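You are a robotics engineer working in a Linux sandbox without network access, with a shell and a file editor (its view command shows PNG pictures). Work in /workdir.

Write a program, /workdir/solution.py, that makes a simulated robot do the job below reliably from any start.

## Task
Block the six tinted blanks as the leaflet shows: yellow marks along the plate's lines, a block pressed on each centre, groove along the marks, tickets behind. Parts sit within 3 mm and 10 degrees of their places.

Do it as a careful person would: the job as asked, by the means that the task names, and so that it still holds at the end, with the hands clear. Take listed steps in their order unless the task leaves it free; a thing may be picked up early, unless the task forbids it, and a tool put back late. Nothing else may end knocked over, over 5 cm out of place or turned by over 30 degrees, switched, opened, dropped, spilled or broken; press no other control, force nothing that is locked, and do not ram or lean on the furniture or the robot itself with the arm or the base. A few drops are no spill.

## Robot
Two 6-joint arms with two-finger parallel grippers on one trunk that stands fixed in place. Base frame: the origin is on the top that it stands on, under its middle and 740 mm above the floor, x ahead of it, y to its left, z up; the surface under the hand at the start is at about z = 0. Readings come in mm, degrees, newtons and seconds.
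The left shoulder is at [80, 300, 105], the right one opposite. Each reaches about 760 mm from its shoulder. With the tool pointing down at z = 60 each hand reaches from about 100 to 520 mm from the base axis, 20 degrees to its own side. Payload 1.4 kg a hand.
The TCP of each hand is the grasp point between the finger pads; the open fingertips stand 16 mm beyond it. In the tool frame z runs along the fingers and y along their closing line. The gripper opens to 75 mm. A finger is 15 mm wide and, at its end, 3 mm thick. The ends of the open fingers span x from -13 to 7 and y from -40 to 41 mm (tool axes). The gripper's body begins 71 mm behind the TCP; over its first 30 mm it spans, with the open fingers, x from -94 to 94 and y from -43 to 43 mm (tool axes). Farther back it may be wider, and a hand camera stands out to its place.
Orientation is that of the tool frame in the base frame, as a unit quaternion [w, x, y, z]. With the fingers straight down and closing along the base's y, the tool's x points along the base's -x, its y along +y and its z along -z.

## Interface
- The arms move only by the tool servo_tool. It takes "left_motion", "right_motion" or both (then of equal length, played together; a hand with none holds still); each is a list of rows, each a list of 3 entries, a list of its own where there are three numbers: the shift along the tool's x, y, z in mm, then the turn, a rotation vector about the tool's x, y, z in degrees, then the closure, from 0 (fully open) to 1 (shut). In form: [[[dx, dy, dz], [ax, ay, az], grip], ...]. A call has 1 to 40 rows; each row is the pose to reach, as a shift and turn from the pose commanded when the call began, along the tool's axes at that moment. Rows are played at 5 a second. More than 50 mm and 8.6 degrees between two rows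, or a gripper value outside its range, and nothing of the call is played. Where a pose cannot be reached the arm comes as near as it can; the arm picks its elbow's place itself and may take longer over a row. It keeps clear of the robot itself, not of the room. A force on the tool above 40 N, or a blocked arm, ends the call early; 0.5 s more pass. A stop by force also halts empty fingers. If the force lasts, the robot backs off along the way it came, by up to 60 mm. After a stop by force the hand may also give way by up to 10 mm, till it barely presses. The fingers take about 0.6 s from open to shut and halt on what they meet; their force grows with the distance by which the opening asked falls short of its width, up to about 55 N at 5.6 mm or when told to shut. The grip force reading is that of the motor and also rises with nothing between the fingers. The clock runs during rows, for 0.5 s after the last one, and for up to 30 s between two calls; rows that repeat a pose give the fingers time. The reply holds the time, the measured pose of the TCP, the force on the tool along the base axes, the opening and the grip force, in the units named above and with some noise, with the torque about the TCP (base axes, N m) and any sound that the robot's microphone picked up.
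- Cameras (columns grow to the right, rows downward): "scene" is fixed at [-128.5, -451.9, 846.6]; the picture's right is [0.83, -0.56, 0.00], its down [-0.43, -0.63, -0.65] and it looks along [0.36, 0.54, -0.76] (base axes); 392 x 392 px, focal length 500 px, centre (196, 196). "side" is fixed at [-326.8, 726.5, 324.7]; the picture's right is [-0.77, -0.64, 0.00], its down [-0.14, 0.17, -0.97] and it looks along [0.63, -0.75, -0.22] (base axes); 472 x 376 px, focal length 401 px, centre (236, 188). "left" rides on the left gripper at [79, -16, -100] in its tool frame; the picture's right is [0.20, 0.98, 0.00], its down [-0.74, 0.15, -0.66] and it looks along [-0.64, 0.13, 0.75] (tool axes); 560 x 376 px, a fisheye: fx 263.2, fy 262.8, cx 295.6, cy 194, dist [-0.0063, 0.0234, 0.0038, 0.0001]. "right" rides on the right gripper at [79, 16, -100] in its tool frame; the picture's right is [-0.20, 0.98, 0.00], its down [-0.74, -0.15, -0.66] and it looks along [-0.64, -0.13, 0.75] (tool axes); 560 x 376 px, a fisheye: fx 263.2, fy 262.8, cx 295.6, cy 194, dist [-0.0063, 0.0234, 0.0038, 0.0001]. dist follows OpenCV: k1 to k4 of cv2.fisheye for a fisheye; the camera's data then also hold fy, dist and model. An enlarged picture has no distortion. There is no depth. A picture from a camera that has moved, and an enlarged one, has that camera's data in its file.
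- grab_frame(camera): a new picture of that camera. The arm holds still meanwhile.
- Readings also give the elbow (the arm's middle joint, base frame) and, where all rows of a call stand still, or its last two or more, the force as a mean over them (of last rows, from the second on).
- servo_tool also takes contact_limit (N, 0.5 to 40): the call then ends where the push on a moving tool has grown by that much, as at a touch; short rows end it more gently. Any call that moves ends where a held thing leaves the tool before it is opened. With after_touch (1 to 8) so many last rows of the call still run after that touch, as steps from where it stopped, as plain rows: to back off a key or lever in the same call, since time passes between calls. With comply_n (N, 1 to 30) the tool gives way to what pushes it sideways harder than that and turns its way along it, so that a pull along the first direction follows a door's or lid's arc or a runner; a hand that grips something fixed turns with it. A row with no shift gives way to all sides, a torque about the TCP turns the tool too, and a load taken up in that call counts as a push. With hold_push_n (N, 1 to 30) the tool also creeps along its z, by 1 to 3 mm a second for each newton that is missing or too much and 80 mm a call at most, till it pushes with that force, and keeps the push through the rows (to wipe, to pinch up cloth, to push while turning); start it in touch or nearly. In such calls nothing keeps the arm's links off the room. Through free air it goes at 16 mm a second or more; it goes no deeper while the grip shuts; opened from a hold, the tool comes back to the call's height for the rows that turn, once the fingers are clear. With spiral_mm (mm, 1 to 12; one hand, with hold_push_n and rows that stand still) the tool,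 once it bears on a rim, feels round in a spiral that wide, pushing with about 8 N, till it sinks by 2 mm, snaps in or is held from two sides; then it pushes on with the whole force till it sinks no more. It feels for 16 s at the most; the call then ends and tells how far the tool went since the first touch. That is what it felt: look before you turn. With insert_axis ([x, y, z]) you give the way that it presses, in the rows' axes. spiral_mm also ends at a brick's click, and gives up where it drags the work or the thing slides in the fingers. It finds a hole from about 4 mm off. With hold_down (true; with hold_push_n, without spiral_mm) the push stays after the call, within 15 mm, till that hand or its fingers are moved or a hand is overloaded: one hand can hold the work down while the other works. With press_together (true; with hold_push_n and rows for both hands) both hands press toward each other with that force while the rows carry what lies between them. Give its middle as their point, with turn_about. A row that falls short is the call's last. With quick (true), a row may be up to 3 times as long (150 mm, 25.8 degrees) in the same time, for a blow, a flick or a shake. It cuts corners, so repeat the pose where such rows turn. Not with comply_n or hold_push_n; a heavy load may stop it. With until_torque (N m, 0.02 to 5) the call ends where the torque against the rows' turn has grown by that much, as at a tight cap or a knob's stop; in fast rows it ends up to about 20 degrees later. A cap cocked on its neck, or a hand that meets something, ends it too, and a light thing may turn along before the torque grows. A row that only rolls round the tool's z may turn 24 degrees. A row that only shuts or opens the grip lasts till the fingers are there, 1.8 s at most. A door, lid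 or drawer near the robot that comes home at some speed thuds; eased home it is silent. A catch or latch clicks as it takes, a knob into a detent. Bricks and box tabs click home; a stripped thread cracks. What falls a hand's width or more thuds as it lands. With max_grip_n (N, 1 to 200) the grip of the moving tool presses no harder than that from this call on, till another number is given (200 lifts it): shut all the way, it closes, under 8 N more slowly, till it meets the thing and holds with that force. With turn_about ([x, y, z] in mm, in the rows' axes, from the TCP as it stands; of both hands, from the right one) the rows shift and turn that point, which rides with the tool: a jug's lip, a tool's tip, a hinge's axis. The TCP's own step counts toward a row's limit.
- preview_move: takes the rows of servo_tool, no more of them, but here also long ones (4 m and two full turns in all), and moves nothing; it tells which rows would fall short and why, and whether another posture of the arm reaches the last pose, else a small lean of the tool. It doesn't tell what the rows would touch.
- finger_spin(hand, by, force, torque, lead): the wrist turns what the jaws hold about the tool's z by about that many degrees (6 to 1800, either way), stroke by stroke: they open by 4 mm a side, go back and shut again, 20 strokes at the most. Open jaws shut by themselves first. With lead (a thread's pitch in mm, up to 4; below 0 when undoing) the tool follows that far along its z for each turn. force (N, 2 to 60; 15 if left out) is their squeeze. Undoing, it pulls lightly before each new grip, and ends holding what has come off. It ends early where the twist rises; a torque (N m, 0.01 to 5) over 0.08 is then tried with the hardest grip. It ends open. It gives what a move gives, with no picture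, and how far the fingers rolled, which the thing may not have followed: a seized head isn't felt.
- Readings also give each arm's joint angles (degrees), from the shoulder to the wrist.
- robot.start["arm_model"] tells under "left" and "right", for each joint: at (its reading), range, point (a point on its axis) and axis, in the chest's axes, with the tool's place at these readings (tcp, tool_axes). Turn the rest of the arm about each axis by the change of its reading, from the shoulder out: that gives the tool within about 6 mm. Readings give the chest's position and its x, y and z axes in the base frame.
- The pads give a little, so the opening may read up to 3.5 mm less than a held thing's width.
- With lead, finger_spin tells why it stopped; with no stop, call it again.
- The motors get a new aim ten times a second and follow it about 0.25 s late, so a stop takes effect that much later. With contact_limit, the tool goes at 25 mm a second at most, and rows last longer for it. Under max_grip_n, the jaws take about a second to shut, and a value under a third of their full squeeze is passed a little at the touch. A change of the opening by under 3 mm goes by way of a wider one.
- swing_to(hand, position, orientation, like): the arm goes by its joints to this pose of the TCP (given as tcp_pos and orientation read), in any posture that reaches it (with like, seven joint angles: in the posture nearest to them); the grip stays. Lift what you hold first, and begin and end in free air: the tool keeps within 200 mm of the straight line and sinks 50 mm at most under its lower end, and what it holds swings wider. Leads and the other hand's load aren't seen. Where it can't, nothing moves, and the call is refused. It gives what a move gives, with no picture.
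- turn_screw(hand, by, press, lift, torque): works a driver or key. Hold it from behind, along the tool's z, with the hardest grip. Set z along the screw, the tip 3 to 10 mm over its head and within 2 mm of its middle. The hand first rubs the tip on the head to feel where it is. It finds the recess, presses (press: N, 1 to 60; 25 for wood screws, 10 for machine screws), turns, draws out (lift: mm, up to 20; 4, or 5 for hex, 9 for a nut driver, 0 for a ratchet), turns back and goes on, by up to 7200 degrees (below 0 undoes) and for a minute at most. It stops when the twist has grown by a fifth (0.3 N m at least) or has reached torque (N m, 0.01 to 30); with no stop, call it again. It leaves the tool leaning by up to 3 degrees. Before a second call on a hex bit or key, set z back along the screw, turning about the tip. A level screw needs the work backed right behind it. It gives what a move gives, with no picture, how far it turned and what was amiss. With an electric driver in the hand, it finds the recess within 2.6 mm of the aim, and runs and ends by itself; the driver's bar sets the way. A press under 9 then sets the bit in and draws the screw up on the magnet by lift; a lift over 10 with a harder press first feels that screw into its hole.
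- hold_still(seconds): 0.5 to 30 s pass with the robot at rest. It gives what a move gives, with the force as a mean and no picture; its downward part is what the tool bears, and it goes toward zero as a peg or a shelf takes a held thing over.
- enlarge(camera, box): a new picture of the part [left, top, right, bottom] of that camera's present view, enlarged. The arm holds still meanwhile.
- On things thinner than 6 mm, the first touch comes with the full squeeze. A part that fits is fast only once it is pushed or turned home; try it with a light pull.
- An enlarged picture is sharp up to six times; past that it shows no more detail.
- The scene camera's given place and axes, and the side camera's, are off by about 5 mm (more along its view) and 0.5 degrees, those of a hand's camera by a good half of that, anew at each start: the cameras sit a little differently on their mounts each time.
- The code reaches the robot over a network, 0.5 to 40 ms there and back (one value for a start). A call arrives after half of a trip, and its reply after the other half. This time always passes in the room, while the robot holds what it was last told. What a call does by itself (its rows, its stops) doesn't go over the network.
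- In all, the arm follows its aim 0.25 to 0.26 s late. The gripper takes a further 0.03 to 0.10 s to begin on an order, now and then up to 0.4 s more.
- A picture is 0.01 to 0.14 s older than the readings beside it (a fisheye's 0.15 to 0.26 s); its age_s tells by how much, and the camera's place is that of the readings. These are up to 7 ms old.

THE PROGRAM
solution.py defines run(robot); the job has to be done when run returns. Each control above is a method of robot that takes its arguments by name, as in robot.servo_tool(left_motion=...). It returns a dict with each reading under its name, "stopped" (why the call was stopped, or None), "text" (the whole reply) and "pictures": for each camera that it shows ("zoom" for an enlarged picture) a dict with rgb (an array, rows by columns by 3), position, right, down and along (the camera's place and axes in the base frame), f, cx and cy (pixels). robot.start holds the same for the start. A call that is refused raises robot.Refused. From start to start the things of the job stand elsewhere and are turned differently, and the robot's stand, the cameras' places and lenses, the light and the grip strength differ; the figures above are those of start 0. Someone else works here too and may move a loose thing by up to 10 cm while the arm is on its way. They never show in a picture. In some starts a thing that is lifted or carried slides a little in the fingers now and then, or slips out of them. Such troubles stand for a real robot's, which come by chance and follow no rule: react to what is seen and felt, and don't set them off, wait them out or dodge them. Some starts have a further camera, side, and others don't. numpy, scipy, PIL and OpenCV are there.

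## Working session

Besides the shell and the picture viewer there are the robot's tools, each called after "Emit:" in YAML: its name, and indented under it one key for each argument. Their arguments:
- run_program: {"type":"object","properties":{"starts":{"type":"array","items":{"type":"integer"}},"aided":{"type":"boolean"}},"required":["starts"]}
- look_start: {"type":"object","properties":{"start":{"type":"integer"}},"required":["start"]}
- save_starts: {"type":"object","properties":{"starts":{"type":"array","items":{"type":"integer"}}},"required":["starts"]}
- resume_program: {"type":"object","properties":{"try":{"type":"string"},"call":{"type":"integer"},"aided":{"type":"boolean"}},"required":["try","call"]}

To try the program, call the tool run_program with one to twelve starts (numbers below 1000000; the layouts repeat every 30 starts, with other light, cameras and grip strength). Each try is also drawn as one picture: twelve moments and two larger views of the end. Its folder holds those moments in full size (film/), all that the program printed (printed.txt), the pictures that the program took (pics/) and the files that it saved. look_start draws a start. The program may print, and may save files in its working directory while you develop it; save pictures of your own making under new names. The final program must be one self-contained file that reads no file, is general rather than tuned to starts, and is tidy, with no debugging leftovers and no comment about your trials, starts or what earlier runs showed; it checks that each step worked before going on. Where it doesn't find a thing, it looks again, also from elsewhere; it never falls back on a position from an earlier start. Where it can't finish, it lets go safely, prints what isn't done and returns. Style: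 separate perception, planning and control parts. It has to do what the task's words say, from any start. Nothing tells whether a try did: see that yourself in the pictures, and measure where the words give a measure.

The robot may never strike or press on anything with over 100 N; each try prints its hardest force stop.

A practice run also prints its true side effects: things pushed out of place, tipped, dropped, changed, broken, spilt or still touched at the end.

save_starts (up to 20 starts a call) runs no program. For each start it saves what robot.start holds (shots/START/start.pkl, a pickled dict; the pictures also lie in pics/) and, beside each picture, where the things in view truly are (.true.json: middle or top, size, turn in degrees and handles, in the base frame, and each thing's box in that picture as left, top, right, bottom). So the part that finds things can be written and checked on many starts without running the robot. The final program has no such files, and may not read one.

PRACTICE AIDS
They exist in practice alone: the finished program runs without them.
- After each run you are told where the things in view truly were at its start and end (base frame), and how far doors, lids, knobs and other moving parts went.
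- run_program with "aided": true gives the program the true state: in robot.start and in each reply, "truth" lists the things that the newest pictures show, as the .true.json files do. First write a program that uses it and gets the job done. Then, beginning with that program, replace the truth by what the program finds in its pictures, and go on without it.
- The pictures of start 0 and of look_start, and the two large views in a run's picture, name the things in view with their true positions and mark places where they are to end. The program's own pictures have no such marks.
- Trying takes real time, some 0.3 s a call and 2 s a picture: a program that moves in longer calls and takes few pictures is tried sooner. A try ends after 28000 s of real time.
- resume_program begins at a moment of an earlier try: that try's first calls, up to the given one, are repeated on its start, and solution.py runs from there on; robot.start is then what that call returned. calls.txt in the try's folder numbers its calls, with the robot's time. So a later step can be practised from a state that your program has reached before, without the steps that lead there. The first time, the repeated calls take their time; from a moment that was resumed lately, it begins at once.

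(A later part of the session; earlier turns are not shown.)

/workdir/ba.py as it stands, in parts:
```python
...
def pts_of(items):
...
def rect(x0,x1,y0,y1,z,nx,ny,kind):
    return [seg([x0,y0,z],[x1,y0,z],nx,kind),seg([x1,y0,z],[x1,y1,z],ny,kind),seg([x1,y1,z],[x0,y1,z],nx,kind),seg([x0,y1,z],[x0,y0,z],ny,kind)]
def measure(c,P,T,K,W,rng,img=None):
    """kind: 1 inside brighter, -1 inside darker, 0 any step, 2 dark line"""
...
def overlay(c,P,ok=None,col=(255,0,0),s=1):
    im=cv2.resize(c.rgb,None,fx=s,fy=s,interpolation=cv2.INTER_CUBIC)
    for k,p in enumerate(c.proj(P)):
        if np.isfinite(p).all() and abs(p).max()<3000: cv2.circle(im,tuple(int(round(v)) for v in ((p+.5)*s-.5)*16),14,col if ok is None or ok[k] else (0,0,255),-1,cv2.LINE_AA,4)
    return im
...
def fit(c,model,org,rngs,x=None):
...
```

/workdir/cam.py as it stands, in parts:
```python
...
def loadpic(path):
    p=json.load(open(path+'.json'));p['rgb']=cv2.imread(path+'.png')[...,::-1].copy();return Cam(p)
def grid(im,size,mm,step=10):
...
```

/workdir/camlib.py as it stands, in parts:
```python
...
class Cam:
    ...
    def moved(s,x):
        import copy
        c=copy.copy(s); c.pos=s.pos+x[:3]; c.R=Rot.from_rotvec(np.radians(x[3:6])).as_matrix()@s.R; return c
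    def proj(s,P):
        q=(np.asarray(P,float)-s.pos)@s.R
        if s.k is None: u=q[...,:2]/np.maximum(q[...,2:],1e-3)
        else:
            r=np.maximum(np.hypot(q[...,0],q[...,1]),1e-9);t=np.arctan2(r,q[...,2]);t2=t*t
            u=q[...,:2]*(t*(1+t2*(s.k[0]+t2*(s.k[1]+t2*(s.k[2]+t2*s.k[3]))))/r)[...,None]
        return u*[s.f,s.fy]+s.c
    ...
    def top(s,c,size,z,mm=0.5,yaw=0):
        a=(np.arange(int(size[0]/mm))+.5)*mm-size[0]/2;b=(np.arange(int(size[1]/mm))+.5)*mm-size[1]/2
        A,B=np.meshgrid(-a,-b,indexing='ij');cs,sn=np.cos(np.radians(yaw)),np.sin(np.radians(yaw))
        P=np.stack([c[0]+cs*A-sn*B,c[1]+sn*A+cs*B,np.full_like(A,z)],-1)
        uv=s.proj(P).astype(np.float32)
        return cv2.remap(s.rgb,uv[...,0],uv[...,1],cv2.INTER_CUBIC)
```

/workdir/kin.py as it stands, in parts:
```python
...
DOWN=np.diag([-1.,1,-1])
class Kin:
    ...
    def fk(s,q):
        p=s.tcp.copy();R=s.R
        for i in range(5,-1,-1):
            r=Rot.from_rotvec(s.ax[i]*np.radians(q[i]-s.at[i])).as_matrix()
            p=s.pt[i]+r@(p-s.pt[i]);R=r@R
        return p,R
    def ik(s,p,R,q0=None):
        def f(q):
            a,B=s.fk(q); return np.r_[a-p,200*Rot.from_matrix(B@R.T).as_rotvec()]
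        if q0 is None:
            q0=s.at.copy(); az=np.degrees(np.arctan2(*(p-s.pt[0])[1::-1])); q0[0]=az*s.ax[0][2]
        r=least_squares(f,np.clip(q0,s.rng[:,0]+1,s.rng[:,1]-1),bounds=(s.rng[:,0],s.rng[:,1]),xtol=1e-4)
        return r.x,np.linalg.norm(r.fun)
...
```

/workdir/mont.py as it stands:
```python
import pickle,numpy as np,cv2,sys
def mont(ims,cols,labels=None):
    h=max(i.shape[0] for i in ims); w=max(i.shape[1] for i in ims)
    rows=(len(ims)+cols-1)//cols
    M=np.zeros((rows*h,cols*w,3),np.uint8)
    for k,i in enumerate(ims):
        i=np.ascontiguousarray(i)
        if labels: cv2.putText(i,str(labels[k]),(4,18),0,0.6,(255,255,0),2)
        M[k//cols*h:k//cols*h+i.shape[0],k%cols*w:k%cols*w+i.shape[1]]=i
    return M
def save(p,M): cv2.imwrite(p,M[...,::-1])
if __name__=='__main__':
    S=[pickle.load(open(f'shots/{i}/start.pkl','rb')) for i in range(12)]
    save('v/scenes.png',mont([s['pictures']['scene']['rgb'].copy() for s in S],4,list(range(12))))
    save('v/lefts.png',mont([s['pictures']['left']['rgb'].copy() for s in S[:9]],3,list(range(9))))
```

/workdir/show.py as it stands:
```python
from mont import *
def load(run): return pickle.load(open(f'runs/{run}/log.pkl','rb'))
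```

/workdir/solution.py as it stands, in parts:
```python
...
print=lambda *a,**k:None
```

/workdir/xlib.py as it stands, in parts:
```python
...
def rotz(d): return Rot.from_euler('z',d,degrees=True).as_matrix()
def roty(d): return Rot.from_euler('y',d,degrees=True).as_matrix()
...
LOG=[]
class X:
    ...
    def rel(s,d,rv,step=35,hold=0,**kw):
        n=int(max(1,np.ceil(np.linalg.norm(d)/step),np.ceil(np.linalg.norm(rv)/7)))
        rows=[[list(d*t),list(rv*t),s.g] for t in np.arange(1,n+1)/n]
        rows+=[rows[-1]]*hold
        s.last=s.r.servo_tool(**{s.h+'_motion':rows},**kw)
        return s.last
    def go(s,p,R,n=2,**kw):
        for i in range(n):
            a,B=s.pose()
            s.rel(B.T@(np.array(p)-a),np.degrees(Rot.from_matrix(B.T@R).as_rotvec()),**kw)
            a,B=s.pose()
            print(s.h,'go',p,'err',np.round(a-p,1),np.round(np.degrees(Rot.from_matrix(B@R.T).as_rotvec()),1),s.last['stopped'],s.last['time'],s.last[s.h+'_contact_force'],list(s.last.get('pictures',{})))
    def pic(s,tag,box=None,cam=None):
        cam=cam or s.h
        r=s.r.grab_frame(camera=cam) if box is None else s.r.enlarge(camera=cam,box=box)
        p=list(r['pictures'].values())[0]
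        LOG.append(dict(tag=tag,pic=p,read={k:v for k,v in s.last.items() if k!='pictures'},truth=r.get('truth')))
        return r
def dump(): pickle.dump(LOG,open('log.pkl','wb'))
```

View /workdir/v/a.png

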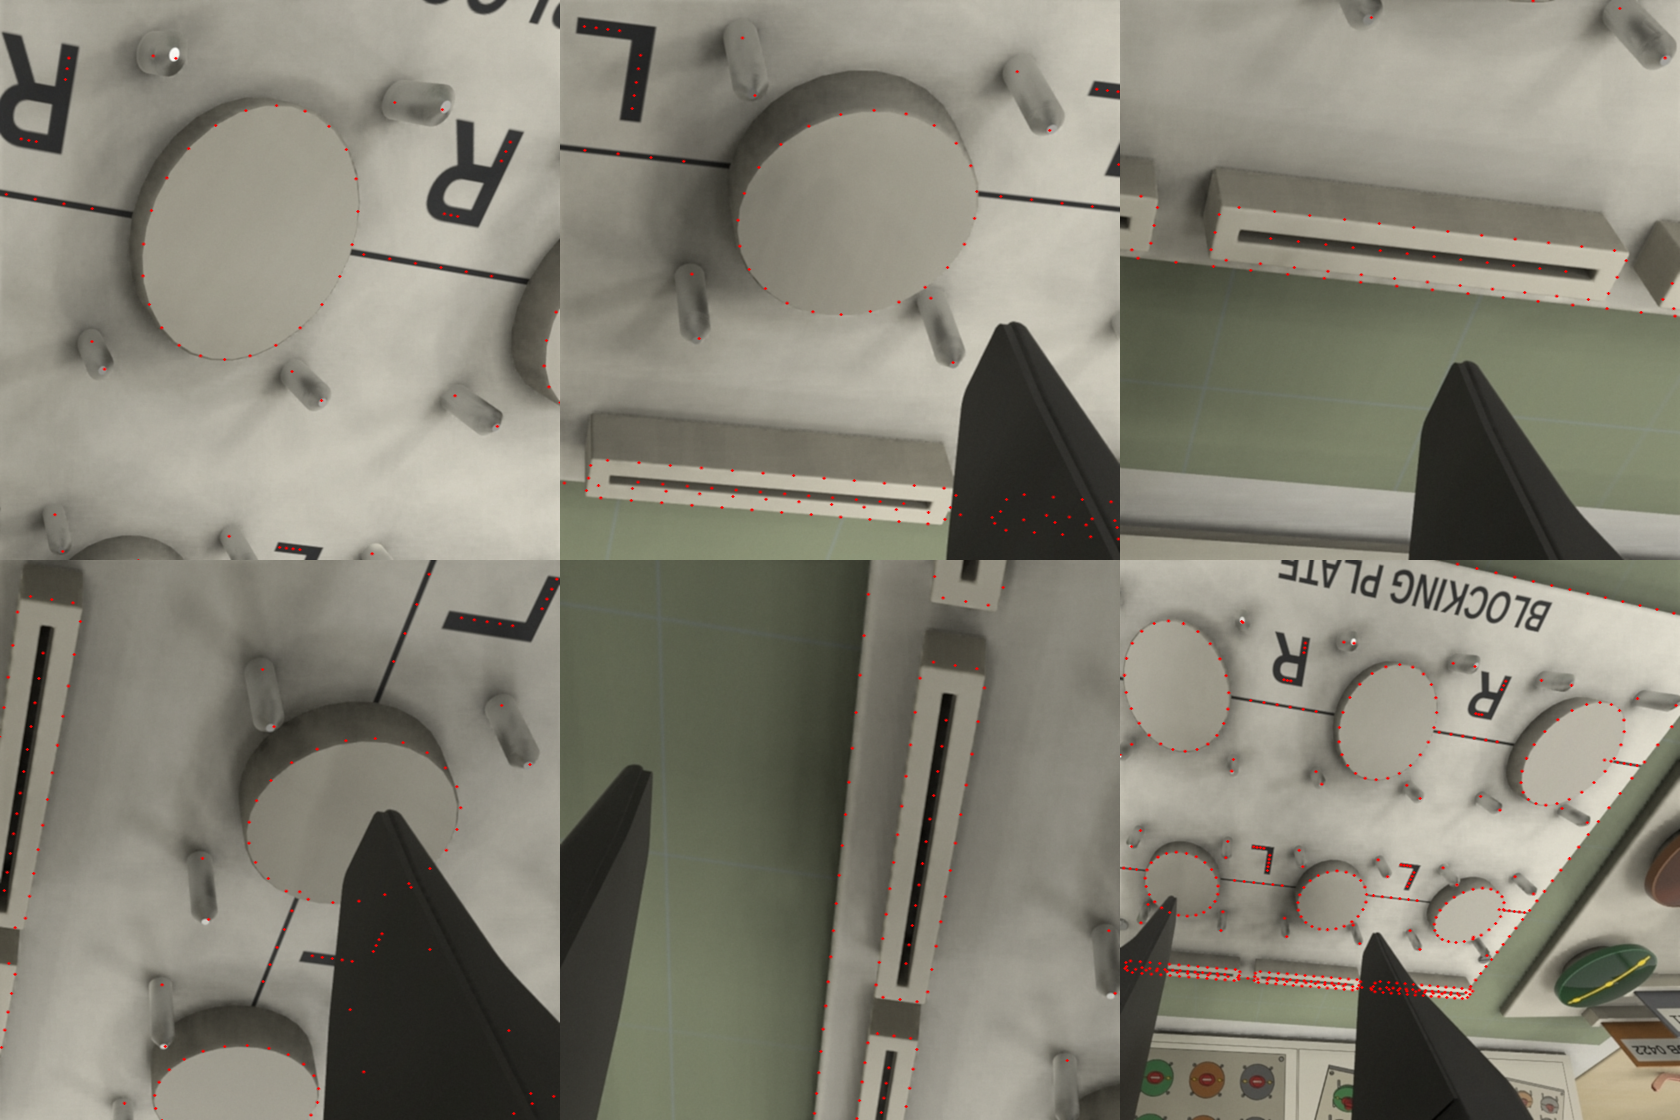

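```bash
cd /workdir; cat > t1.py <<'E'
from ba import *
ims=[]
for name,idx,cen,yaw in (('007',0,(343.3,370.7),7.5),('008',1,(274,-30.7),-3)):
    c=loadpic(f'runs/004_start2/pics/{name}_zoom')
    ims.append(grid(c.top(np.array(cen)+Rot.from_euler('z',yaw,degrees=True).apply([0,(30,-30)[idx],0])[:2],[340,200],8,0.4,yaw),[340,200],.4))
save('v/a.png',mont(ims,2))
E
python3 t1.py
```

```text
(no output)
```

View /workdir/v/a.png

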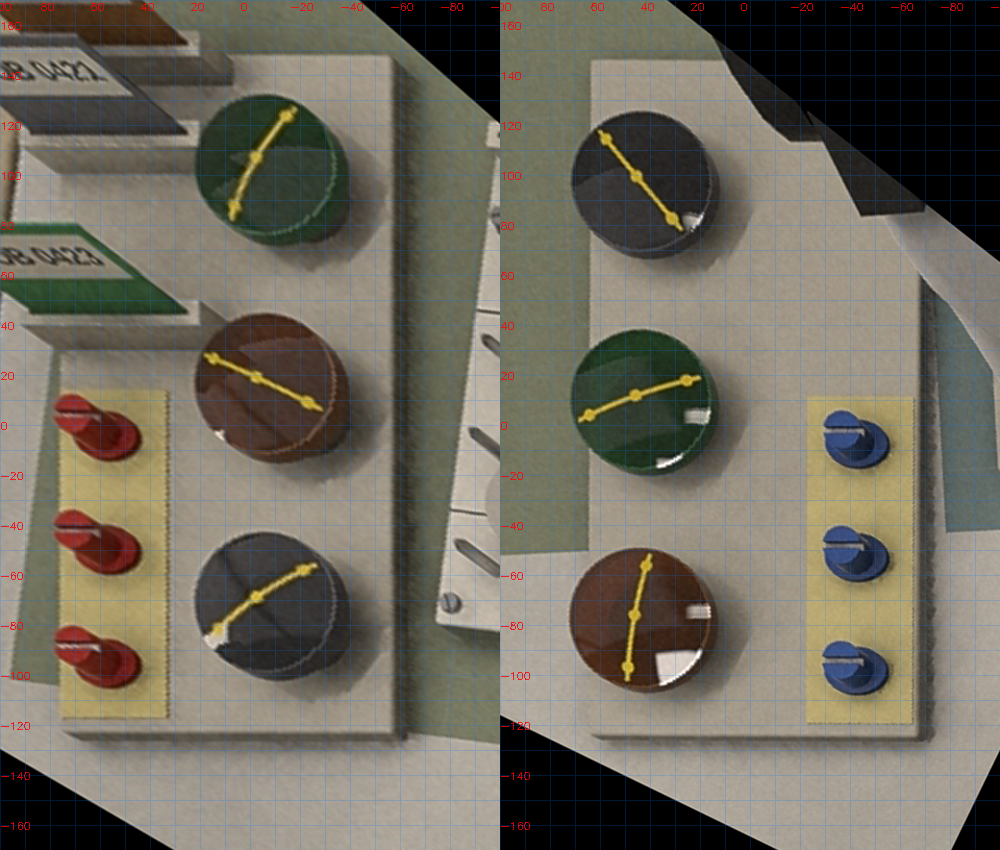

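```bash
cd /workdir; cat > ba3.py <<'E'
from ba import *
L=pickle.load(open('runs/006_start2/log.pkl','rb'));L5=pickle.load(open('runs/005_start2/log.pkl','rb'))
org=np.array([343.4,370.7,0]);Rz=Rot.from_euler('z',7.5,degrees=True).as_matrix()
G=dict(x0=-125,x1=145,y0=-30,y1=100,lx0=-120,lx1=10,ly0=56.5,ly1=98.5,br=27.5,bz=17,h1=32,h2=102,h3=137,hy=65,hz=13,hr=7.2,kz=15,ky=77.5,kx=-55,dz=20.5)
def tray(g,lvl=2):
    it=rect(g['x0'],g['x1'],g['y0'],g['y1'],8,36,20,1)+rect(g['lx0'],g['lx1'],g['ly0'],g['ly1'],8.2,24,8,0)
    for x in (-85,0,85): it.append(('c',[x,0,8+g['bz']],g['br'],36,-1,0))
    if lvl>1:
        for h in ('h1','h2','h3'): it+=rect(g[h]-5,g[h]+5,g['hy']-35,g['hy']+35,8+g['hz'],3,10,1)
        for k in (-45,0,45): it.append(('c',[g['kx']+k,g['ky'],8+g['kz']],g['hr'],16,0,0))
    P,T,K,W=pts_of(it);return P@Rz.T,T@Rz.T,K,W
def img(c):
    a=c.rgb.astype(np.float32);return np.log(a[...,2]*.6+a[...,1]*.4+8)
groups=[[L[i] for i in g] for g in ([19,20,21,22,23,24],[25,26,27,28,29],[30,31,32,33,34],[35,36,37,38])]+[[L5[i],L5[i+1]] for i in (19,21)]+[[L5[0]]]
cams=[[Cam(l['pic']) for l in g] for g in groups]
X=[]
for g in cams:
    best=None
    for x0 in ([2,1,-7,2,-2.4,-4.],[-3,1,-7,2,-2.4,-4.],[6,1,-7,2,-2.4,-4.],[2,-4,-7,2,-2.4,-4.],[2,6,-7,2,-2.4,-4.]):
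        r=fit(g[0],lambda l:tray(G,l),org,[(9,1),(7,1),(5,1),(4,1),(3,2),(2,2)],np.array(x0))
        if best is None or r[1]>best[1]: best=r
    X.append(best[0]);print(best[0].round(1),best[1])
X=np.array(X);keys=[k for k in G if k!='dz'];g=dict(G)
for rng in (8,5,4,3):
    P,T,K,W=tray(g);M=[]
    for gi,cs in enumerate(cams):
        for c in cs:
            r=rng*(1 if c.f>400 else .4)
            m,n,ok,b=measure(c.moved(X[gi]),P+org,T,K,W,r,img(c)); ok&=b>.06;M.append((gi,c,m[ok],n[ok],ok,r))
    def f(v):
        gg=dict(g,**dict(zip(keys,v[:len(keys)])));P=tray(gg)[0]+org;x=v[len(keys):].reshape(-1,6)
        return np.concatenate([((c.moved(x[gi]).proj(P[ok])-m)*n).sum(1)/(r/5) for gi,c,m,n,ok,r in M])
    s=least_squares(f,np.r_[[g[k] for k in keys],X.ravel()],loss='cauchy',max_nfev=12)
    g.update(zip(keys,s.x[:len(keys)]));X=s.x[len(keys):].reshape(-1,6)
print({k:round(float(v),2) for k,v in g.items()},np.median(abs(s.fun)))
print(X.round(1))
pickle.dump((g,X),open('ba3.pkl','wb'))
P=tray(g)[0]+org
dots=np.array([[x,0,28] for x in(-85,0,85)])@Rz.T+org
save('v/a.png',mont([overlay(cams[a][b].moved(X[a]),np.vstack([P,dots]),col=(0,255,255)) for a,b in((0,1),(0,2),(1,2),(1,3),(2,1),(2,4))],3))
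E
python3 ba3.py
```

```text
[-8.5  9.5  3.3 -0.5 -1.7 -4.1] 116
[-5.7  0.4 -4.8  2.1 -1.3 -3.3] 123
[ 1.6 -3.2 -2.2  3.7 -0.  -3.7] 132
[ 3.8 -5.  -0.9  3.9  0.  -3.6] 93
[ 0.8 -5.9 -8.   4.5 -1.7 -3.6] 133
[ 1.1  0.   0.3  2.9  0.4 -3.9] 149
[ 0.9  0.5 -7.   3.1 -1.8 -3.8] 126
{'x0': -124.68, 'x1': 144.38, 'y0': -31.55, 'y1': 100.03, 'lx0': -119.76, 'lx1': 10.07, 'ly0': 56.2, 'ly1': 99.9, 'br': 26.84, 'bz': 17.9, 'h1': 31.13, 'h2': 101.56, 'h3': 136.52, 'hy': 65.16, 'hz': 12.65, 'hr': 7.26, 'kz': 15.2, 'ky': 77.28, 'kx': -55.06, 'dz': 20.5} 0.5312242564601451
[[-7.7  3.2 -1.7  1.3 -1.5 -4. ]
 [-6.  -3.6 -6.6  3.1 -1.1 -3.7]
 [ 2.2 -0.1 -0.7  2.7  0.3 -4. ]
 [ 2.7 -0.9 -1.2  2.8 -0.  -3.7]
 [ 2.5 -3.8 -3.   3.6 -0.7 -3.9]
 [ 0.9  0.  -0.8  2.9  0.2 -4. ]
 [ 1.3 -0.8 -3.3  2.8 -1.4 -3.7]]
```

View /workdir/v/a.png

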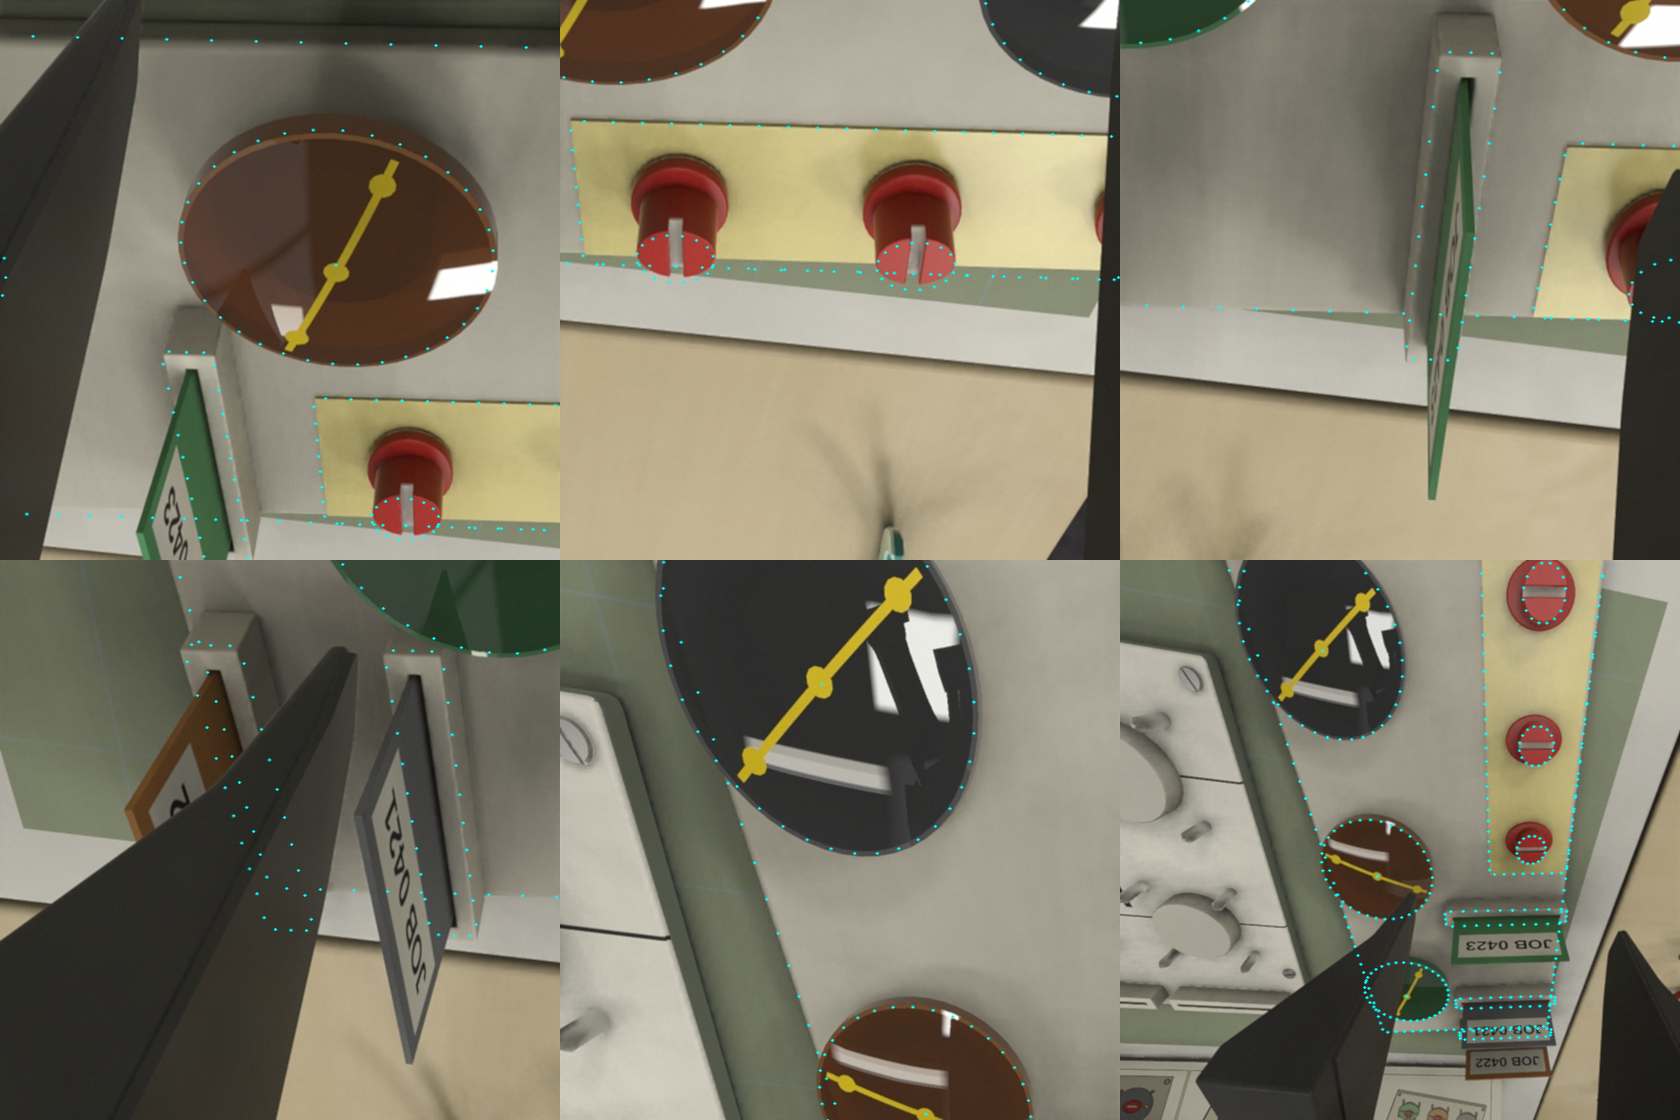

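```bash
cd /workdir; cat > j1.py <<'E'
from ba import *
from kin import *
np.set_printoptions(precision=2,suppress=True,linewidth=200)
S=pickle.load(open('shots/2/start.pkl','rb'));k=Kin(S,'left')
L=pickle.load(open('runs/006_start2/log.pkl','rb'));L5=pickle.load(open('runs/005_start2/log.pkl','rb'))
ls=[L[i] for i in (0,5,10,15)]+[L5[i] for i in (1,3,5,7,9,11,13,15,17)]+[L[i] for i in (19,25,30,35)]+[L5[i] for i in (19,21,0)]
X=np.vstack([pickle.load(open('ba2.pkl','rb'))[1],pickle.load(open('ba3.pkl','rb'))[1]])
for l,x in zip(ls,X):
    q=np.array(l['read']['left_joint angles'])[k.idx];p,R=k.fk(q)
    c=Cam(l['pic']);off=R.T@(c.pos-p)
    dp=p-np.array(l['read']['left_tcp_pos'])
    Rt=Rot.from_rotvec(np.radians(x[3:])).as_matrix()@R;pt=c.pos+x[:3]-Rt@off
    q2,e=k.ik(pt,Rt,q)
    print(q.round(0),q2-q,'tcp',(pt-p).round(1),'fk-read',dp.round(1),off.round(1),round(e,1))
E
python3 j1.py
```

```text
[23. 26. 81. 74. 90. 23.] [ 1.1   0.98 -1.08 -1.5   2.76 -2.64] tcp [10.3 -1.  -3.2] fk-read [ 0.4  0.2 -0.1] [ 79.5 -16.2 -99.8] 0.0
[21. 44. 54. 82. 90. 21.] [ 1.33  0.74 -1.04 -1.59  2.83 -2.66] tcp [ 8.9 -3.  -2.8] fk-read [-0.   0.2  0.2] [ 79.1 -16.4 -99.4] 0.0
[ 15.  30.  74.  76.  90. 105.] [ 0.09  0.07  0.66 -2.44  2.93 -3.89] tcp [ 6.2  5.8 -5. ] fk-read [-0.   0.8  0.2] [ 78.9 -16.  -99.8] 0.0
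[ 15.  26.  81.  73.  90. 117.] [ 0.16 -0.17  0.83 -2.4   2.84 -3.9 ] tcp [ 5.1  4.7 -3.7] fk-read [-0.3  0.   0.1] [  78.2  -16.4 -100.1] 0.0
[22. 16. 89. 77. 90. 22.] [ 1.36  0.83 -0.6  -1.74  2.65 -2.7 ] tcp [ 9.2 -1.2 -3.8] fk-read [-0.1  0.2 -0. ] [ 78.9 -16.1 -99.9] 0.0
[22. 15. 98. 67. 90. 22.] [ 0.98  0.95 -0.83 -1.51  2.62 -2.78] tcp [10.   0.5 -3.1] fk-read [ 0.2  0.2 -0.1] [  79.   -16.1 -100. ] 0.0
[ 26.   5. 101.  75.  90.  26.] [-0.06  3.57 -3.36  0.35  1.51 -3.86] tcp [14.7  0.9 -2.7] fk-read [0.  0.5 0.1] [  79.1  -16.3 -100. ] 0.0
[20. 26. 76. 78. 90. 20.] [ 1.26  1.02 -1.14 -1.35  2.72 -2.67] tcp [ 9.7 -1.3 -3. ] fk-read [0.2 0.4 0.4] [ 79.4 -16.3 -99.4] 0.0
[ 30.  14.  90.  76.  90. -30.] [ 1.75  0.25  0.1  -1.77  3.06 -2.  ] tcp [ 7.9 -3.6 -1.2] fk-read [ 0.3 -0.2  0.1] [ 79.2 -16.9 -99.9] 0.0
[17.  7. 98. 74. 90. 78.] [ 0.28  0.66 -0.46 -1.83  2.49 -3.81] tcp [ 8.5  4.2 -3.2] fk-read [0.3 0.2 0.3] [ 79.1 -16.  -99.5] 0.0
[36. 24. 85. 70. 90.  6.] [ 1.18  0.75 -0.75 -1.49  2.93 -2.4 ] tcp [ 9.4 -2.8 -2.4] fk-read [ 0.4  0.2 -0.3] [ 79.4 -16.6 -99.8] 0.0
[ 11.  11. 103.  66.  90.  11.] [ 1.41  0.95 -0.69 -1.52  2.59 -2.65] tcp [ 9.3  0.8 -3. ] fk-read [ 0.2 -0.1  0.2] [ 79.2 -16.1 -99.3] 0.0
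[ 25.  10. 108.  61.  90.  25.] [ 1.16  0.65 -0.44 -1.91  2.75 -2.55] tcp [ 9.8  0.  -3.1] fk-read [0.3 0.2 0.2] [ 79.1 -16.3 -99.7] 0.0
[ -9.   1. 112.  67.  90.  81.] [-0.56 -0.57  0.42 -1.55  0.93 -4.62] tcp [ 0.5  6.2 -0.2] fk-read [0.1 0.1 0.1] [ 78.5 -16.  -99.9] 0.0
[-20.  20.  87.  73.  90.  70.] [ 1.   -1.    1.41 -2.51  2.51 -2.74] tcp [ 1.   2.5 -2.4] fk-read [-0.1  0.3  0. ] [  78.8  -16.  -100.1] 0.0
[-23.  15.  93.  72.  90. -23.] [ 2.07 -0.47  0.8  -1.07  2.62 -1.91] tcp [ 2.8 -0.9 -0.3] fk-read [-0.   0.5 -0.2] [ 79.3 -16.7 -99.6] 0.0
[-24.  40.  55.  85.  90. -24.] [ 1.63 -1.09  1.99 -2.05  2.49 -2.15] tcp [ 3.8 -1.4 -0.4] fk-read [ 0.1  0.1 -0.1] [  79.2  -16.3 -100.1] 0.0
[-14.  11.  93.  76.  90. -14.] [ 2.93 -0.75  1.11 -1.9   3.37 -1.01] tcp [ 4.8 -2.9 -1. ] fk-read [0.1 0.1 0.2] [ 79.1 -16.  -99.6] 0.0
[-26.   1. 114.  65.  90. -26.] [ 2.46 -1.02  1.19 -1.27  2.68 -1.58] tcp [ 1.7 -0.5 -0.2] fk-read [-0.3  0.  -0.1] [ 79.  -16.1 -99.9] 0.0
[-6.  9. 95. 75. 90. -6.] [ 2.19 -0.59  0.67 -1.68  2.65 -1.56] tcp [ 4.6 -1.3 -0.6] fk-read [0.1 0.1 0.6] [ 79.1 -16.2 -99.7] 0.0
```

```bash
cd /workdir; cat > find1.py <<'E'
from cam import *
from mont import *
import time
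MM=2.5
def topview(c,z,x0=0,x1=650,y0=-400,y1=800):
    A,B=np.meshgrid(np.arange(x0,x1,MM),np.arange(y0,y1,MM),indexing='ij')
    uv=c.proj(np.stack([A,B,np.full_like(A,z)],-1)).astype(np.float32)
    return cv2.remap(c.rgb,uv[...,0],uv[...,1],cv2.INTER_LINEAR,borderMode=cv2.BORDER_REPLICATE).astype(np.float32)
def templ(yaw):
    h=150;A,B=np.meshgrid(np.arange(-h,h+.1,MM/3),np.arange(-h,h+.1,MM/3),indexing='ij')
    c,s=np.cos(np.radians(yaw)),np.sin(np.radians(yaw));x=c*A+s*B;y=-s*A+c*B
    box=lambda a,b,c_,d:(x>a)&(x<b)&(y>c_)&(y<d)
    inside=box(-85,115,-125,125);dark=np.zeros_like(x)
    for o in (0,-80): dark+=box(19,33,42.5+o,45+o)+box(18.5,21,33+o,45+o)+.7*box(-61,-47,33+o,46+o)
    dark+=.4*box(-81,-73,-48,48)
    for o in (-40,40): dark+=box(o-.5,o+.5,-125,125)*(abs((y+40)%80-40)>20)
    rs=lambda a:cv2.resize(a.astype(np.float32),(121,121),interpolation=cv2.INTER_AREA)
    return rs(inside),rs(dark),rs(box(-100,130,-137,137))
def hp(a,s): return a-cv2.GaussianBlur(a,(0,0),s)
def find(c):
    im=topview(c,8)+8;g=np.log(im.mean(2));green=np.log(im[...,1])-.5*np.log(im[...,0]*im[...,2])
    green=np.clip(hp(cv2.GaussianBlur(green,(0,0),1),8),-.06,.06);fine=np.clip(cv2.morphologyEx(g,cv2.MORPH_BLACKHAT,np.ones((5,5))),0,.4)
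    out=[]
    for yaw in range(-24,25,3):
        ins,dark,m=templ(yaw)
        a=cv2.matchTemplate(green,-hp(ins,8)*m,cv2.TM_CCOEFF_NORMED);b=cv2.matchTemplate(np.clip(hp(g,4),-.15,.15),(hp(ins,4)-hp(dark,4))*m,cv2.TM_CCOEFF_NORMED)
        s=a+b;i,j=np.unravel_index(s.argmax(),s.shape);out.append((s[i,j],150+i*MM,-400+150+j*MM,yaw))
    return max(out)
res=[];ims=[]
for i in range(30):
    S=pickle.load(open(f'shots/{i}/start.pkl','rb'));c=Cam(S['pictures']['scene']);t=time.time()
    r=find(c);res.append(r[1:]);print(i,np.round(r,2),end='; ')
    ims.append(c.top(r[1:3],[300,300],8,1.3,r[3]))
pickle.dump(res,open('plates.pkl','wb'))
save('v/a.png',mont(ims,6,list(range(30))))
E
python3 find1.py
```

```text
0 [  1.27 350.    92.5    0.  ]; 1 [  0.63 305.    42.5    0.  ]; 2 [  1.13 357.5  190.     0.  ]; 3 [  0.51 362.5   75.     0.  ]; 4 [  0.91 345.    82.5    0.  ]; 5 [  0.85 297.5   32.5    0.  ]; 6 [  1.2 347.5 392.5   0. ]; 7 [  0.83 355.   105.     0.  ]; 8 [  0.75 347.5   85.     0.  ]; 9 [  0.96 370.   195.     0.  ]; 10 [  1.19 292.5  342.5    0.  ]; 11 [  1.1 350.  175.    0. ]; 12 [  0.65 355.    27.5    0.  ]; 13 [  1.23 310.   190.     0.  ]; 14 [  1.11 237.5  405.     0.  ]; 15 [4.300e-01 3.825e+02 5.150e+02 0.000e+00]; 16 [  1.22 350.   192.5    0.  ]; 17 [  1.2 342.5 380.    0. ]; 18 [  1.21 307.5   87.5    0.  ]; 19 [  0.7 347.5  80.    0. ]; 20 [  1.11 315.   100.     0.  ]; 21 [  0.85 307.5  122.5    0.  ]; 22 [  0.85 367.5   85.     0.  ]; 23 [  1.18 315.   135.     0.  ]; 24 [  0.46 345.    35.     0.  ]; 25 [  0.85 287.5   42.5    0.  ]; 26 [  0.61 355.    92.5    0.  ]; 27 [  0.75 352.5   90.     0.  ]; 28 [  0.66 375.    15.     0.  ]; 29 [  0.8 347.5  87.5   0. ]; 
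```

View /workdir/v/a.png

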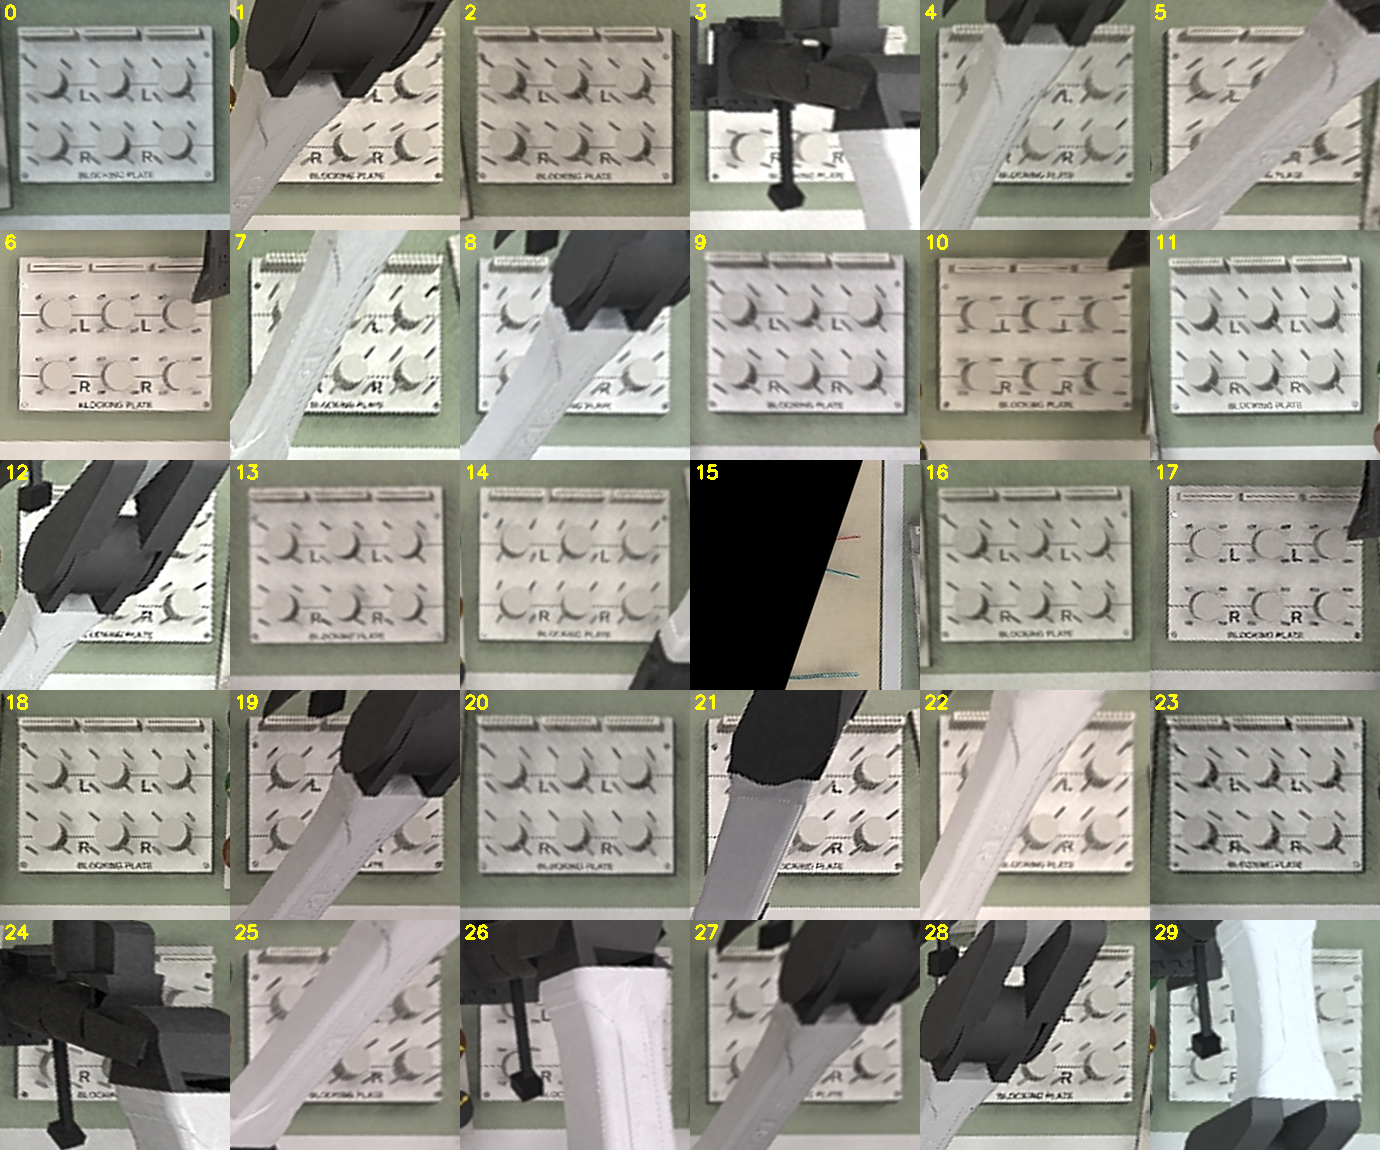

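```bash
cd /workdir; cat > reach.py <<'E'
import pickle,json,numpy as np
from kin import *
pl=pickle.load(open('plates.pkl','rb'));pl[15]=(365,75,0)
B={'L':np.array([60,300]),'R':np.array([60,-300])}
lay=[]
for i in range(30):
    T=json.load(open(f'shots/{i}/pics/000_scene.true.json'))['things'];p=np.array(pl[i][:2])
    g=lambda n,side:np.array(sorted([t['centre'][:2] for t in T if t['name']==n and (t['centre'][1]>p[1])==(side>0)]))
    r=lambda h,P:' '.join('%3d'%v for v in np.linalg.norm(np.array(P)-B[h],axis=1))
    back=[p+[40,y] for y in (80,0,-80)];front=[p+[-40,y] for y in (80,0,-80)];slots=[p+[100,y] for y in (80,0,-80)]
    print('%2d'%i,'L: lbl',r('L',g('tinted blank',1)),'red',r('L',g('edging block',1))[:3],'tick',r('L',g('job ticket',1))[-3:],'fr',r('L',front),'bk',r('L',back),'slot',r('L',slots),'rbl',r('L',g('tinted blank',-1)),'blue',r('L',g('edging block',-1)),'| R: rbl',r('R',g('tinted blank',-1)),'bk',r('R',back))
S=pickle.load(open('shots/0/start.pkl','rb'));k=Kin(S,'left')
for lean in (0,10,20,30,40,50):
    o=[]
    for z in (30,60,100):
        r=400;q=None
        while True:
            q,e=k.ik(np.array([60+r,300,z]),Rot.from_euler('y',-lean,degrees=True).as_matrix()@DOWN,q)
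            if e>.5 or q[2]<15: break
            r+=5
        o.append(r-5)
    print(lean,o)
E
python3 reach.py
```

```text
 0 L: lbl 217 301 385 red 197 tick 433 fr 280 324 380 bk 353 389 437 slot 410 441 484 rbl 434 466 510 blue 494 515 531 | R: rbl 219 274 342 bk 576 512 454
 1 L: lbl 189 270 352 red 150 tick 396 fr 271 329 394 bk 335 384 441 slot 387 430 482 rbl 497 538 589 blue 563 579 599 | R: rbl 235 305 382 bk 509 445 387
 2 L: lbl 207 291 377 red 219 tick 438 fr 259 280 320 bk 338 354 387 slot 398 412 440 rbl 350 394 449 blue 416 432 453 | R: rbl 302 343 399 bk 662 594 531
 3 L: lbl 192 277 362 red 189 tick 417 fr 299 345 402 bk 371 409 458 slot 427 461 505 rbl 468 515 571 blue 531 551 573 | R: rbl 293 362 437 bk 569 507 452
 4 L: lbl 199 281 365 red 170 tick 414 fr 280 327 385 bk 352 391 440 slot 408 442 486 rbl 491 531 581 blue 557 573 593 | R: rbl 283 358 437 bk 565 501 443
 5 L: lbl 184 263 344 red 150 tick 387 fr 272 332 399 bk 334 385 444 slot 386 430 484 rbl 444 481 528 blue 528 537 544 | R: rbl 201 250 315 bk 497 433 375
 6 L: lbl 322 367 424 red 388 tick 506 fr 301 264 247 bk 370 340 327 slot 424 398 387 rbl 235 311 390 blue 255 305 340 | R: rbl 511 548 595 bk 839 766 694
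 7 L: lbl 169 253 338 red 144 tick 391 fr 279 321 375 bk 354 387 433 slot 411 440 481 rbl 485 514 555 blue 556 568 582 | R: rbl 279 358 438 bk 589 525 466
 8 L: lbl 197 281 366 red 184 tick 418 fr 281 327 385 bk 354 391 440 slot 410 443 487 rbl 472 513 564 blue 538 555 574 | R: rbl 268 339 415 bk 568 505 447
 9 L: lbl 167 247 328 red 203 tick 397 fr 271 289 327 bk 350 365 395 slot 410 423 449 rbl 347 388 442 blue 415 430 434 | R: rbl 297 337 392 bk 673 606 542
10 L: lbl 237 288 354 red 301 tick 434 fr 228 197 196 bk 298 275 275 slot 354 335 334 rbl 218 291 369 blue 253 292 325 | R: rbl 482 511 551 bk 772 697 625
11 L: lbl 180 263 347 red 200 tick 411 fr 254 279 323 bk 333 352 388 slot 392 409 440 rbl 333 386 448 blue 395 415 444 | R: rbl 348 390 446 bk 645 578 514
12 L: lbl 238 316 397 red 200 tick 437 fr 319 373 435 bk 386 431 486 slot 439 479 529 rbl 458 498 548 blue 525 558 560 | R: rbl 222 282 351 bk 527 468 416
13 L: lbl 195 275 357 red 211 tick 426 fr 212 237 283 bk 291 310 346 slot 351 366 398 rbl 320 340 379 blue 395 400 410 | R: rbl 284 307 350 bk 639 569 502
14 L: lbl 265 298 349 red 337 tick 433 fr 230 173 139 bk 285 241 218 slot 333 296 278 rbl 174 232 302 blue 237 256 280 | R: rbl 484 524 574 bk 814 737 661
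15 L: lbl 175 258 341 red 154 tick 389 fr 302 347 404 bk 374 411 460 slot 430 463 507 rbl 472 521 578 blue 533 553 578 | R: rbl 298 367 442 bk 571 509 453
16 L: lbl 223 306 390 red 240 tick 454 fr 251 272 312 bk 331 347 379 slot 390 404 432 rbl 369 425 489 blue 442 450 476 | R: rbl 351 402 464 bk 660 592 528
17 L: lbl 285 325 379 red 355 tick 462 fr 290 255 242 bk 360 332 322 slot 414 390 382 rbl 182 252 329 blue 232 258 288 | R: rbl 511 546 592 bk 825 752 681
18 L: lbl 166 252 336 red 167 tick 393 fr 246 297 358 bk 316 357 410 slot 371 407 454 rbl 426 470 524 blue 490 508 515 | R: rbl 275 334 402 bk 548 482 420
19 L: lbl 182 266 351 red 184 tick 409 fr 284 331 388 bk 356 394 444 slot 412 445 490 rbl 488 533 586 blue 552 571 592 | R: rbl 284 356 433 bk 564 501 444
20 L: lbl 184 269 355 red 181 tick 409 fr 246 293 353 bk 318 356 406 slot 374 407 452 rbl 429 474 529 blue 493 502 533 | R: rbl 238 287 349 bk 563 497 435
21 L: lbl 163 246 330 red 186 tick 394 fr 229 273 330 bk 303 337 385 slot 360 390 432 rbl 415 437 473 blue 489 496 507 | R: rbl 264 333 408 bk 578 511 447
22 L: lbl 233 317 402 red 220 tick 454 fr 299 343 398 bk 372 408 455 slot 429 460 503 rbl 448 467 501 blue 522 528 543 | R: rbl 212 279 353 bk 580 518 462
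23 L: lbl 155 238 322 red 178 tick 386 fr 231 271 325 bk 307 338 383 slot 365 391 431 rbl 368 390 428 blue 442 449 460 | R: rbl 254 297 356 bk 593 525 461
24 L: lbl 219 302 387 red 202 tick 436 fr 307 360 423 bk 373 419 473 slot 427 467 516 rbl 484 531 586 blue 546 566 588 | R: rbl 237 301 375 bk 527 466 413
25 L: lbl 159 239 322 red 131 tick 367 fr 258 318 386 bk 321 371 430 slot 372 416 470 rbl 486 514 554 blue 558 568 596 | R: rbl 181 249 325 bk 500 434 374
26 L: lbl 204 286 369 red 178 tick 415 fr 285 328 384 bk 358 394 441 slot 415 446 488 rbl 450 502 563 blue 509 531 557 | R: rbl 283 343 411 bk 579 516 458
27 L: lbl 224 309 394 red 224 tick 451 fr 284 328 384 bk 357 393 441 slot 413 445 488 rbl 485 521 568 blue 554 568 585 | R: rbl 265 340 419 bk 575 512 454
28 L: lbl 224 306 390 red 200 tick 437 fr 343 396 457 bk 409 455 509 slot 462 503 552 rbl 438 476 524 blue 506 520 539 | R: rbl 203 249 312 bk 531 474 425
29 L: lbl 203 287 372 red 193 tick 425 fr 280 326 383 bk 353 390 439 slot 409 441 485 rbl 468 513 568 blue 532 550 572 | R: rbl 283 352 427 bk 570 507 449
0 [460, 445, 410]
10 [505, 495, 470]
20 [545, 535, 520]
30 [590, 580, 565]
40 [635, 625, 610]
50 [675, 670, 655]
```

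```bash
cd /workdir; cat camlib.py xlib.py > solution.py; cat >> solution.py <<'E'
def run(robot):
    L=X(robot,'left');R=X(robot,'right')
    def at(tag,cam,pts,hand=L):
        hand.pic('f',cam=cam); c=Cam(LOG[-1]['pic']);H,W=c.rgb.shape[:2]
        for P,w in pts:
            u,v=c.proj(P); u=np.clip(u,w/2,W-w/2); v=np.clip(v,w/2,H-w/2)
            hand.pic(tag,[int(u-w/2),int(v-w/2),int(u+w/2),int(v+w/2)],cam=cam)
    for g in (0,.4,.8,1):
        for H in (L,R):
            H.g=g;H.rel(np.zeros(3),np.zeros(3),hold=4);H.pic('g',[160,80,430,350])
    L.g=0
    L.go([330,330,130],DOWN,1)
    R.go([300,-130,130],rotz(90)@roty(-35)@DOWN,2)
    for yaw in (0,-45,-90,60):
        L.go([300,110,130],rotz(yaw)@DOWN,2)
        L.pic('f')
        at('s','right',[([300,110,135],110),([300,110,190],230)],R)
    dump()
print=lambda *a,**k:None
E
```

```text
(no output)
```

Emit:
run_program:
  starts: [2]

```text
start 2: the program ran to its end; ended at 35 s after 43 calls; force stops 0; side effects: none; picture: runs/007_start2/film.png
truly, at the start (base frame, mm): tinted blank middle [259.0, 359.0, 24.0], turned -48.0 degrees; edging block middle [234.0, 434.0, 16.0], turned -83.0 degrees; tinted blank middle [359.0, -35.0, 24.0], turned -143.0 degrees; edging block middle [170.0, -102.0, 16.0], turned -93.0 degrees; job ticket middle [436.0, 448.0, 33.0], turned -83.0 degrees; tinted blank middle [189.0, -26.0, 24.0], turned -13.0 degrees; edging block middle [279.0, 440.0, 16.0], turned -83.0 degrees; tinted blank middle [343.0, 371.0, 24.0], turned -108.0 degrees; edging block middle [215.0, -104.0, 16.0], turned -93.0 degrees; job ticket middle [471.0, 453.0, 33.0], turned -83.0 degrees; tinted blank middle [428.0, 382.0, 24.0], turned -23.0 degrees; edging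 block middle [324.0, 446.0, 16.0], turned -83.0 degrees; tinted blank middle [274.0, -31.0, 24.0], turned -73.0 degrees; edging block middle [260.0, -107.0, 16.0], turned -93.0 degrees; job ticket middle [367.0, 439.0, 33.0], turned -83.0 degrees; left frame hinge middle [366.0, -316.0, 42.0], turned to 0.0 degrees (shut 0.0, open 80.0)
truly, at the end (base frame, mm): tinted blank middle [259.0, 359.0, 24.0], turned -48.0 degrees; edging block middle [234.0, 434.0, 16.0], turned -83.0 degrees; tinted blank middle [359.0, -35.0, 24.0], turned -143.0 degrees; edging block middle [170.0, -102.0, 16.0], turned -93.0 degrees; job ticket middle [436.0, 448.0, 33.0], turned -83.0 degrees; tinted blank middle [189.0, -26.0, 24.0], turned -13.0 degrees; edging block middle [279.0, 440.0, 16.0], turned -83.0 degrees; tinted blank middle [343.0, 371.0, 24.0], turned -108.0 degrees; edging block middle [215.0, -104.0, 16.0], turned -93.0 degrees; job ticket middle [471.0, 453.0, 33.0], turned -83.0 degrees; tinted blank middle [428.0, 382.0, 24.0], turned -23.0 degrees; edging block middle [324.0, 446.0, 16.0], turned -83.0 degrees; tinted blank middle [274.0, -31.0, 24.0], turned -73.0 degrees; edging block middle [260.0, -107.0, 16.0], turned -93.0 degrees; job ticket middle [367.0, 439.0, 33.0], turned -83.0 degrees; left safety lens middle [288.0, -204.0, 23.0], turned -90.0 degrees
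truly, parts that move: left frame hinge turns from 0 (shut) to 80 (open) degrees: 0 at the start, 0 to 0 on the way, 0 at the end
```

```bash
cd /workdir; python3 -c "
from show import *
L=load('007_start2')
print([(i,l['tag'],int(l['pic']['f']),l['read']['left_grip_width']) for i,l in enumerate(L)])
I=(0,1,4,10,11,18,19,14,22)
save('v/a.png',mont([cv2.resize((255*(L[i]['pic']['rgb']/255.)**.6).astype(np.uint8),(480,480),interpolation=cv2.INTER_AREA) for i in I],3,I))
"
```

```text
[(0, 'g', 432, 75.0), (1, 'g', 432, 75.0), (2, 'g', 432, 45.0), (3, 'g', 432, 45.0), (4, 'g', 432, 15.0), (5, 'g', 432, 15.0), (6, 'g', 432, 0.0), (7, 'g', 432, 0.0), (8, 'f', 263, 74.8), (9, 'f', 263, 74.8), (10, 's', 1244, 74.8), (11, 's', 485, 74.8), (12, 'f', 263, 74.8), (13, 'f', 263, 74.8), (14, 's', 1244, 74.8), (15, 's', 485, 74.8), (16, 'f', 263, 74.8), (17, 'f', 263, 74.8), (18, 's', 1244, 74.8), (19, 's', 485, 74.8), (20, 'f', 263, 74.8), (21, 'f', 263, 74.8), (22, 's', 1244, 74.8), (23, 's', 485, 74.8)]
```

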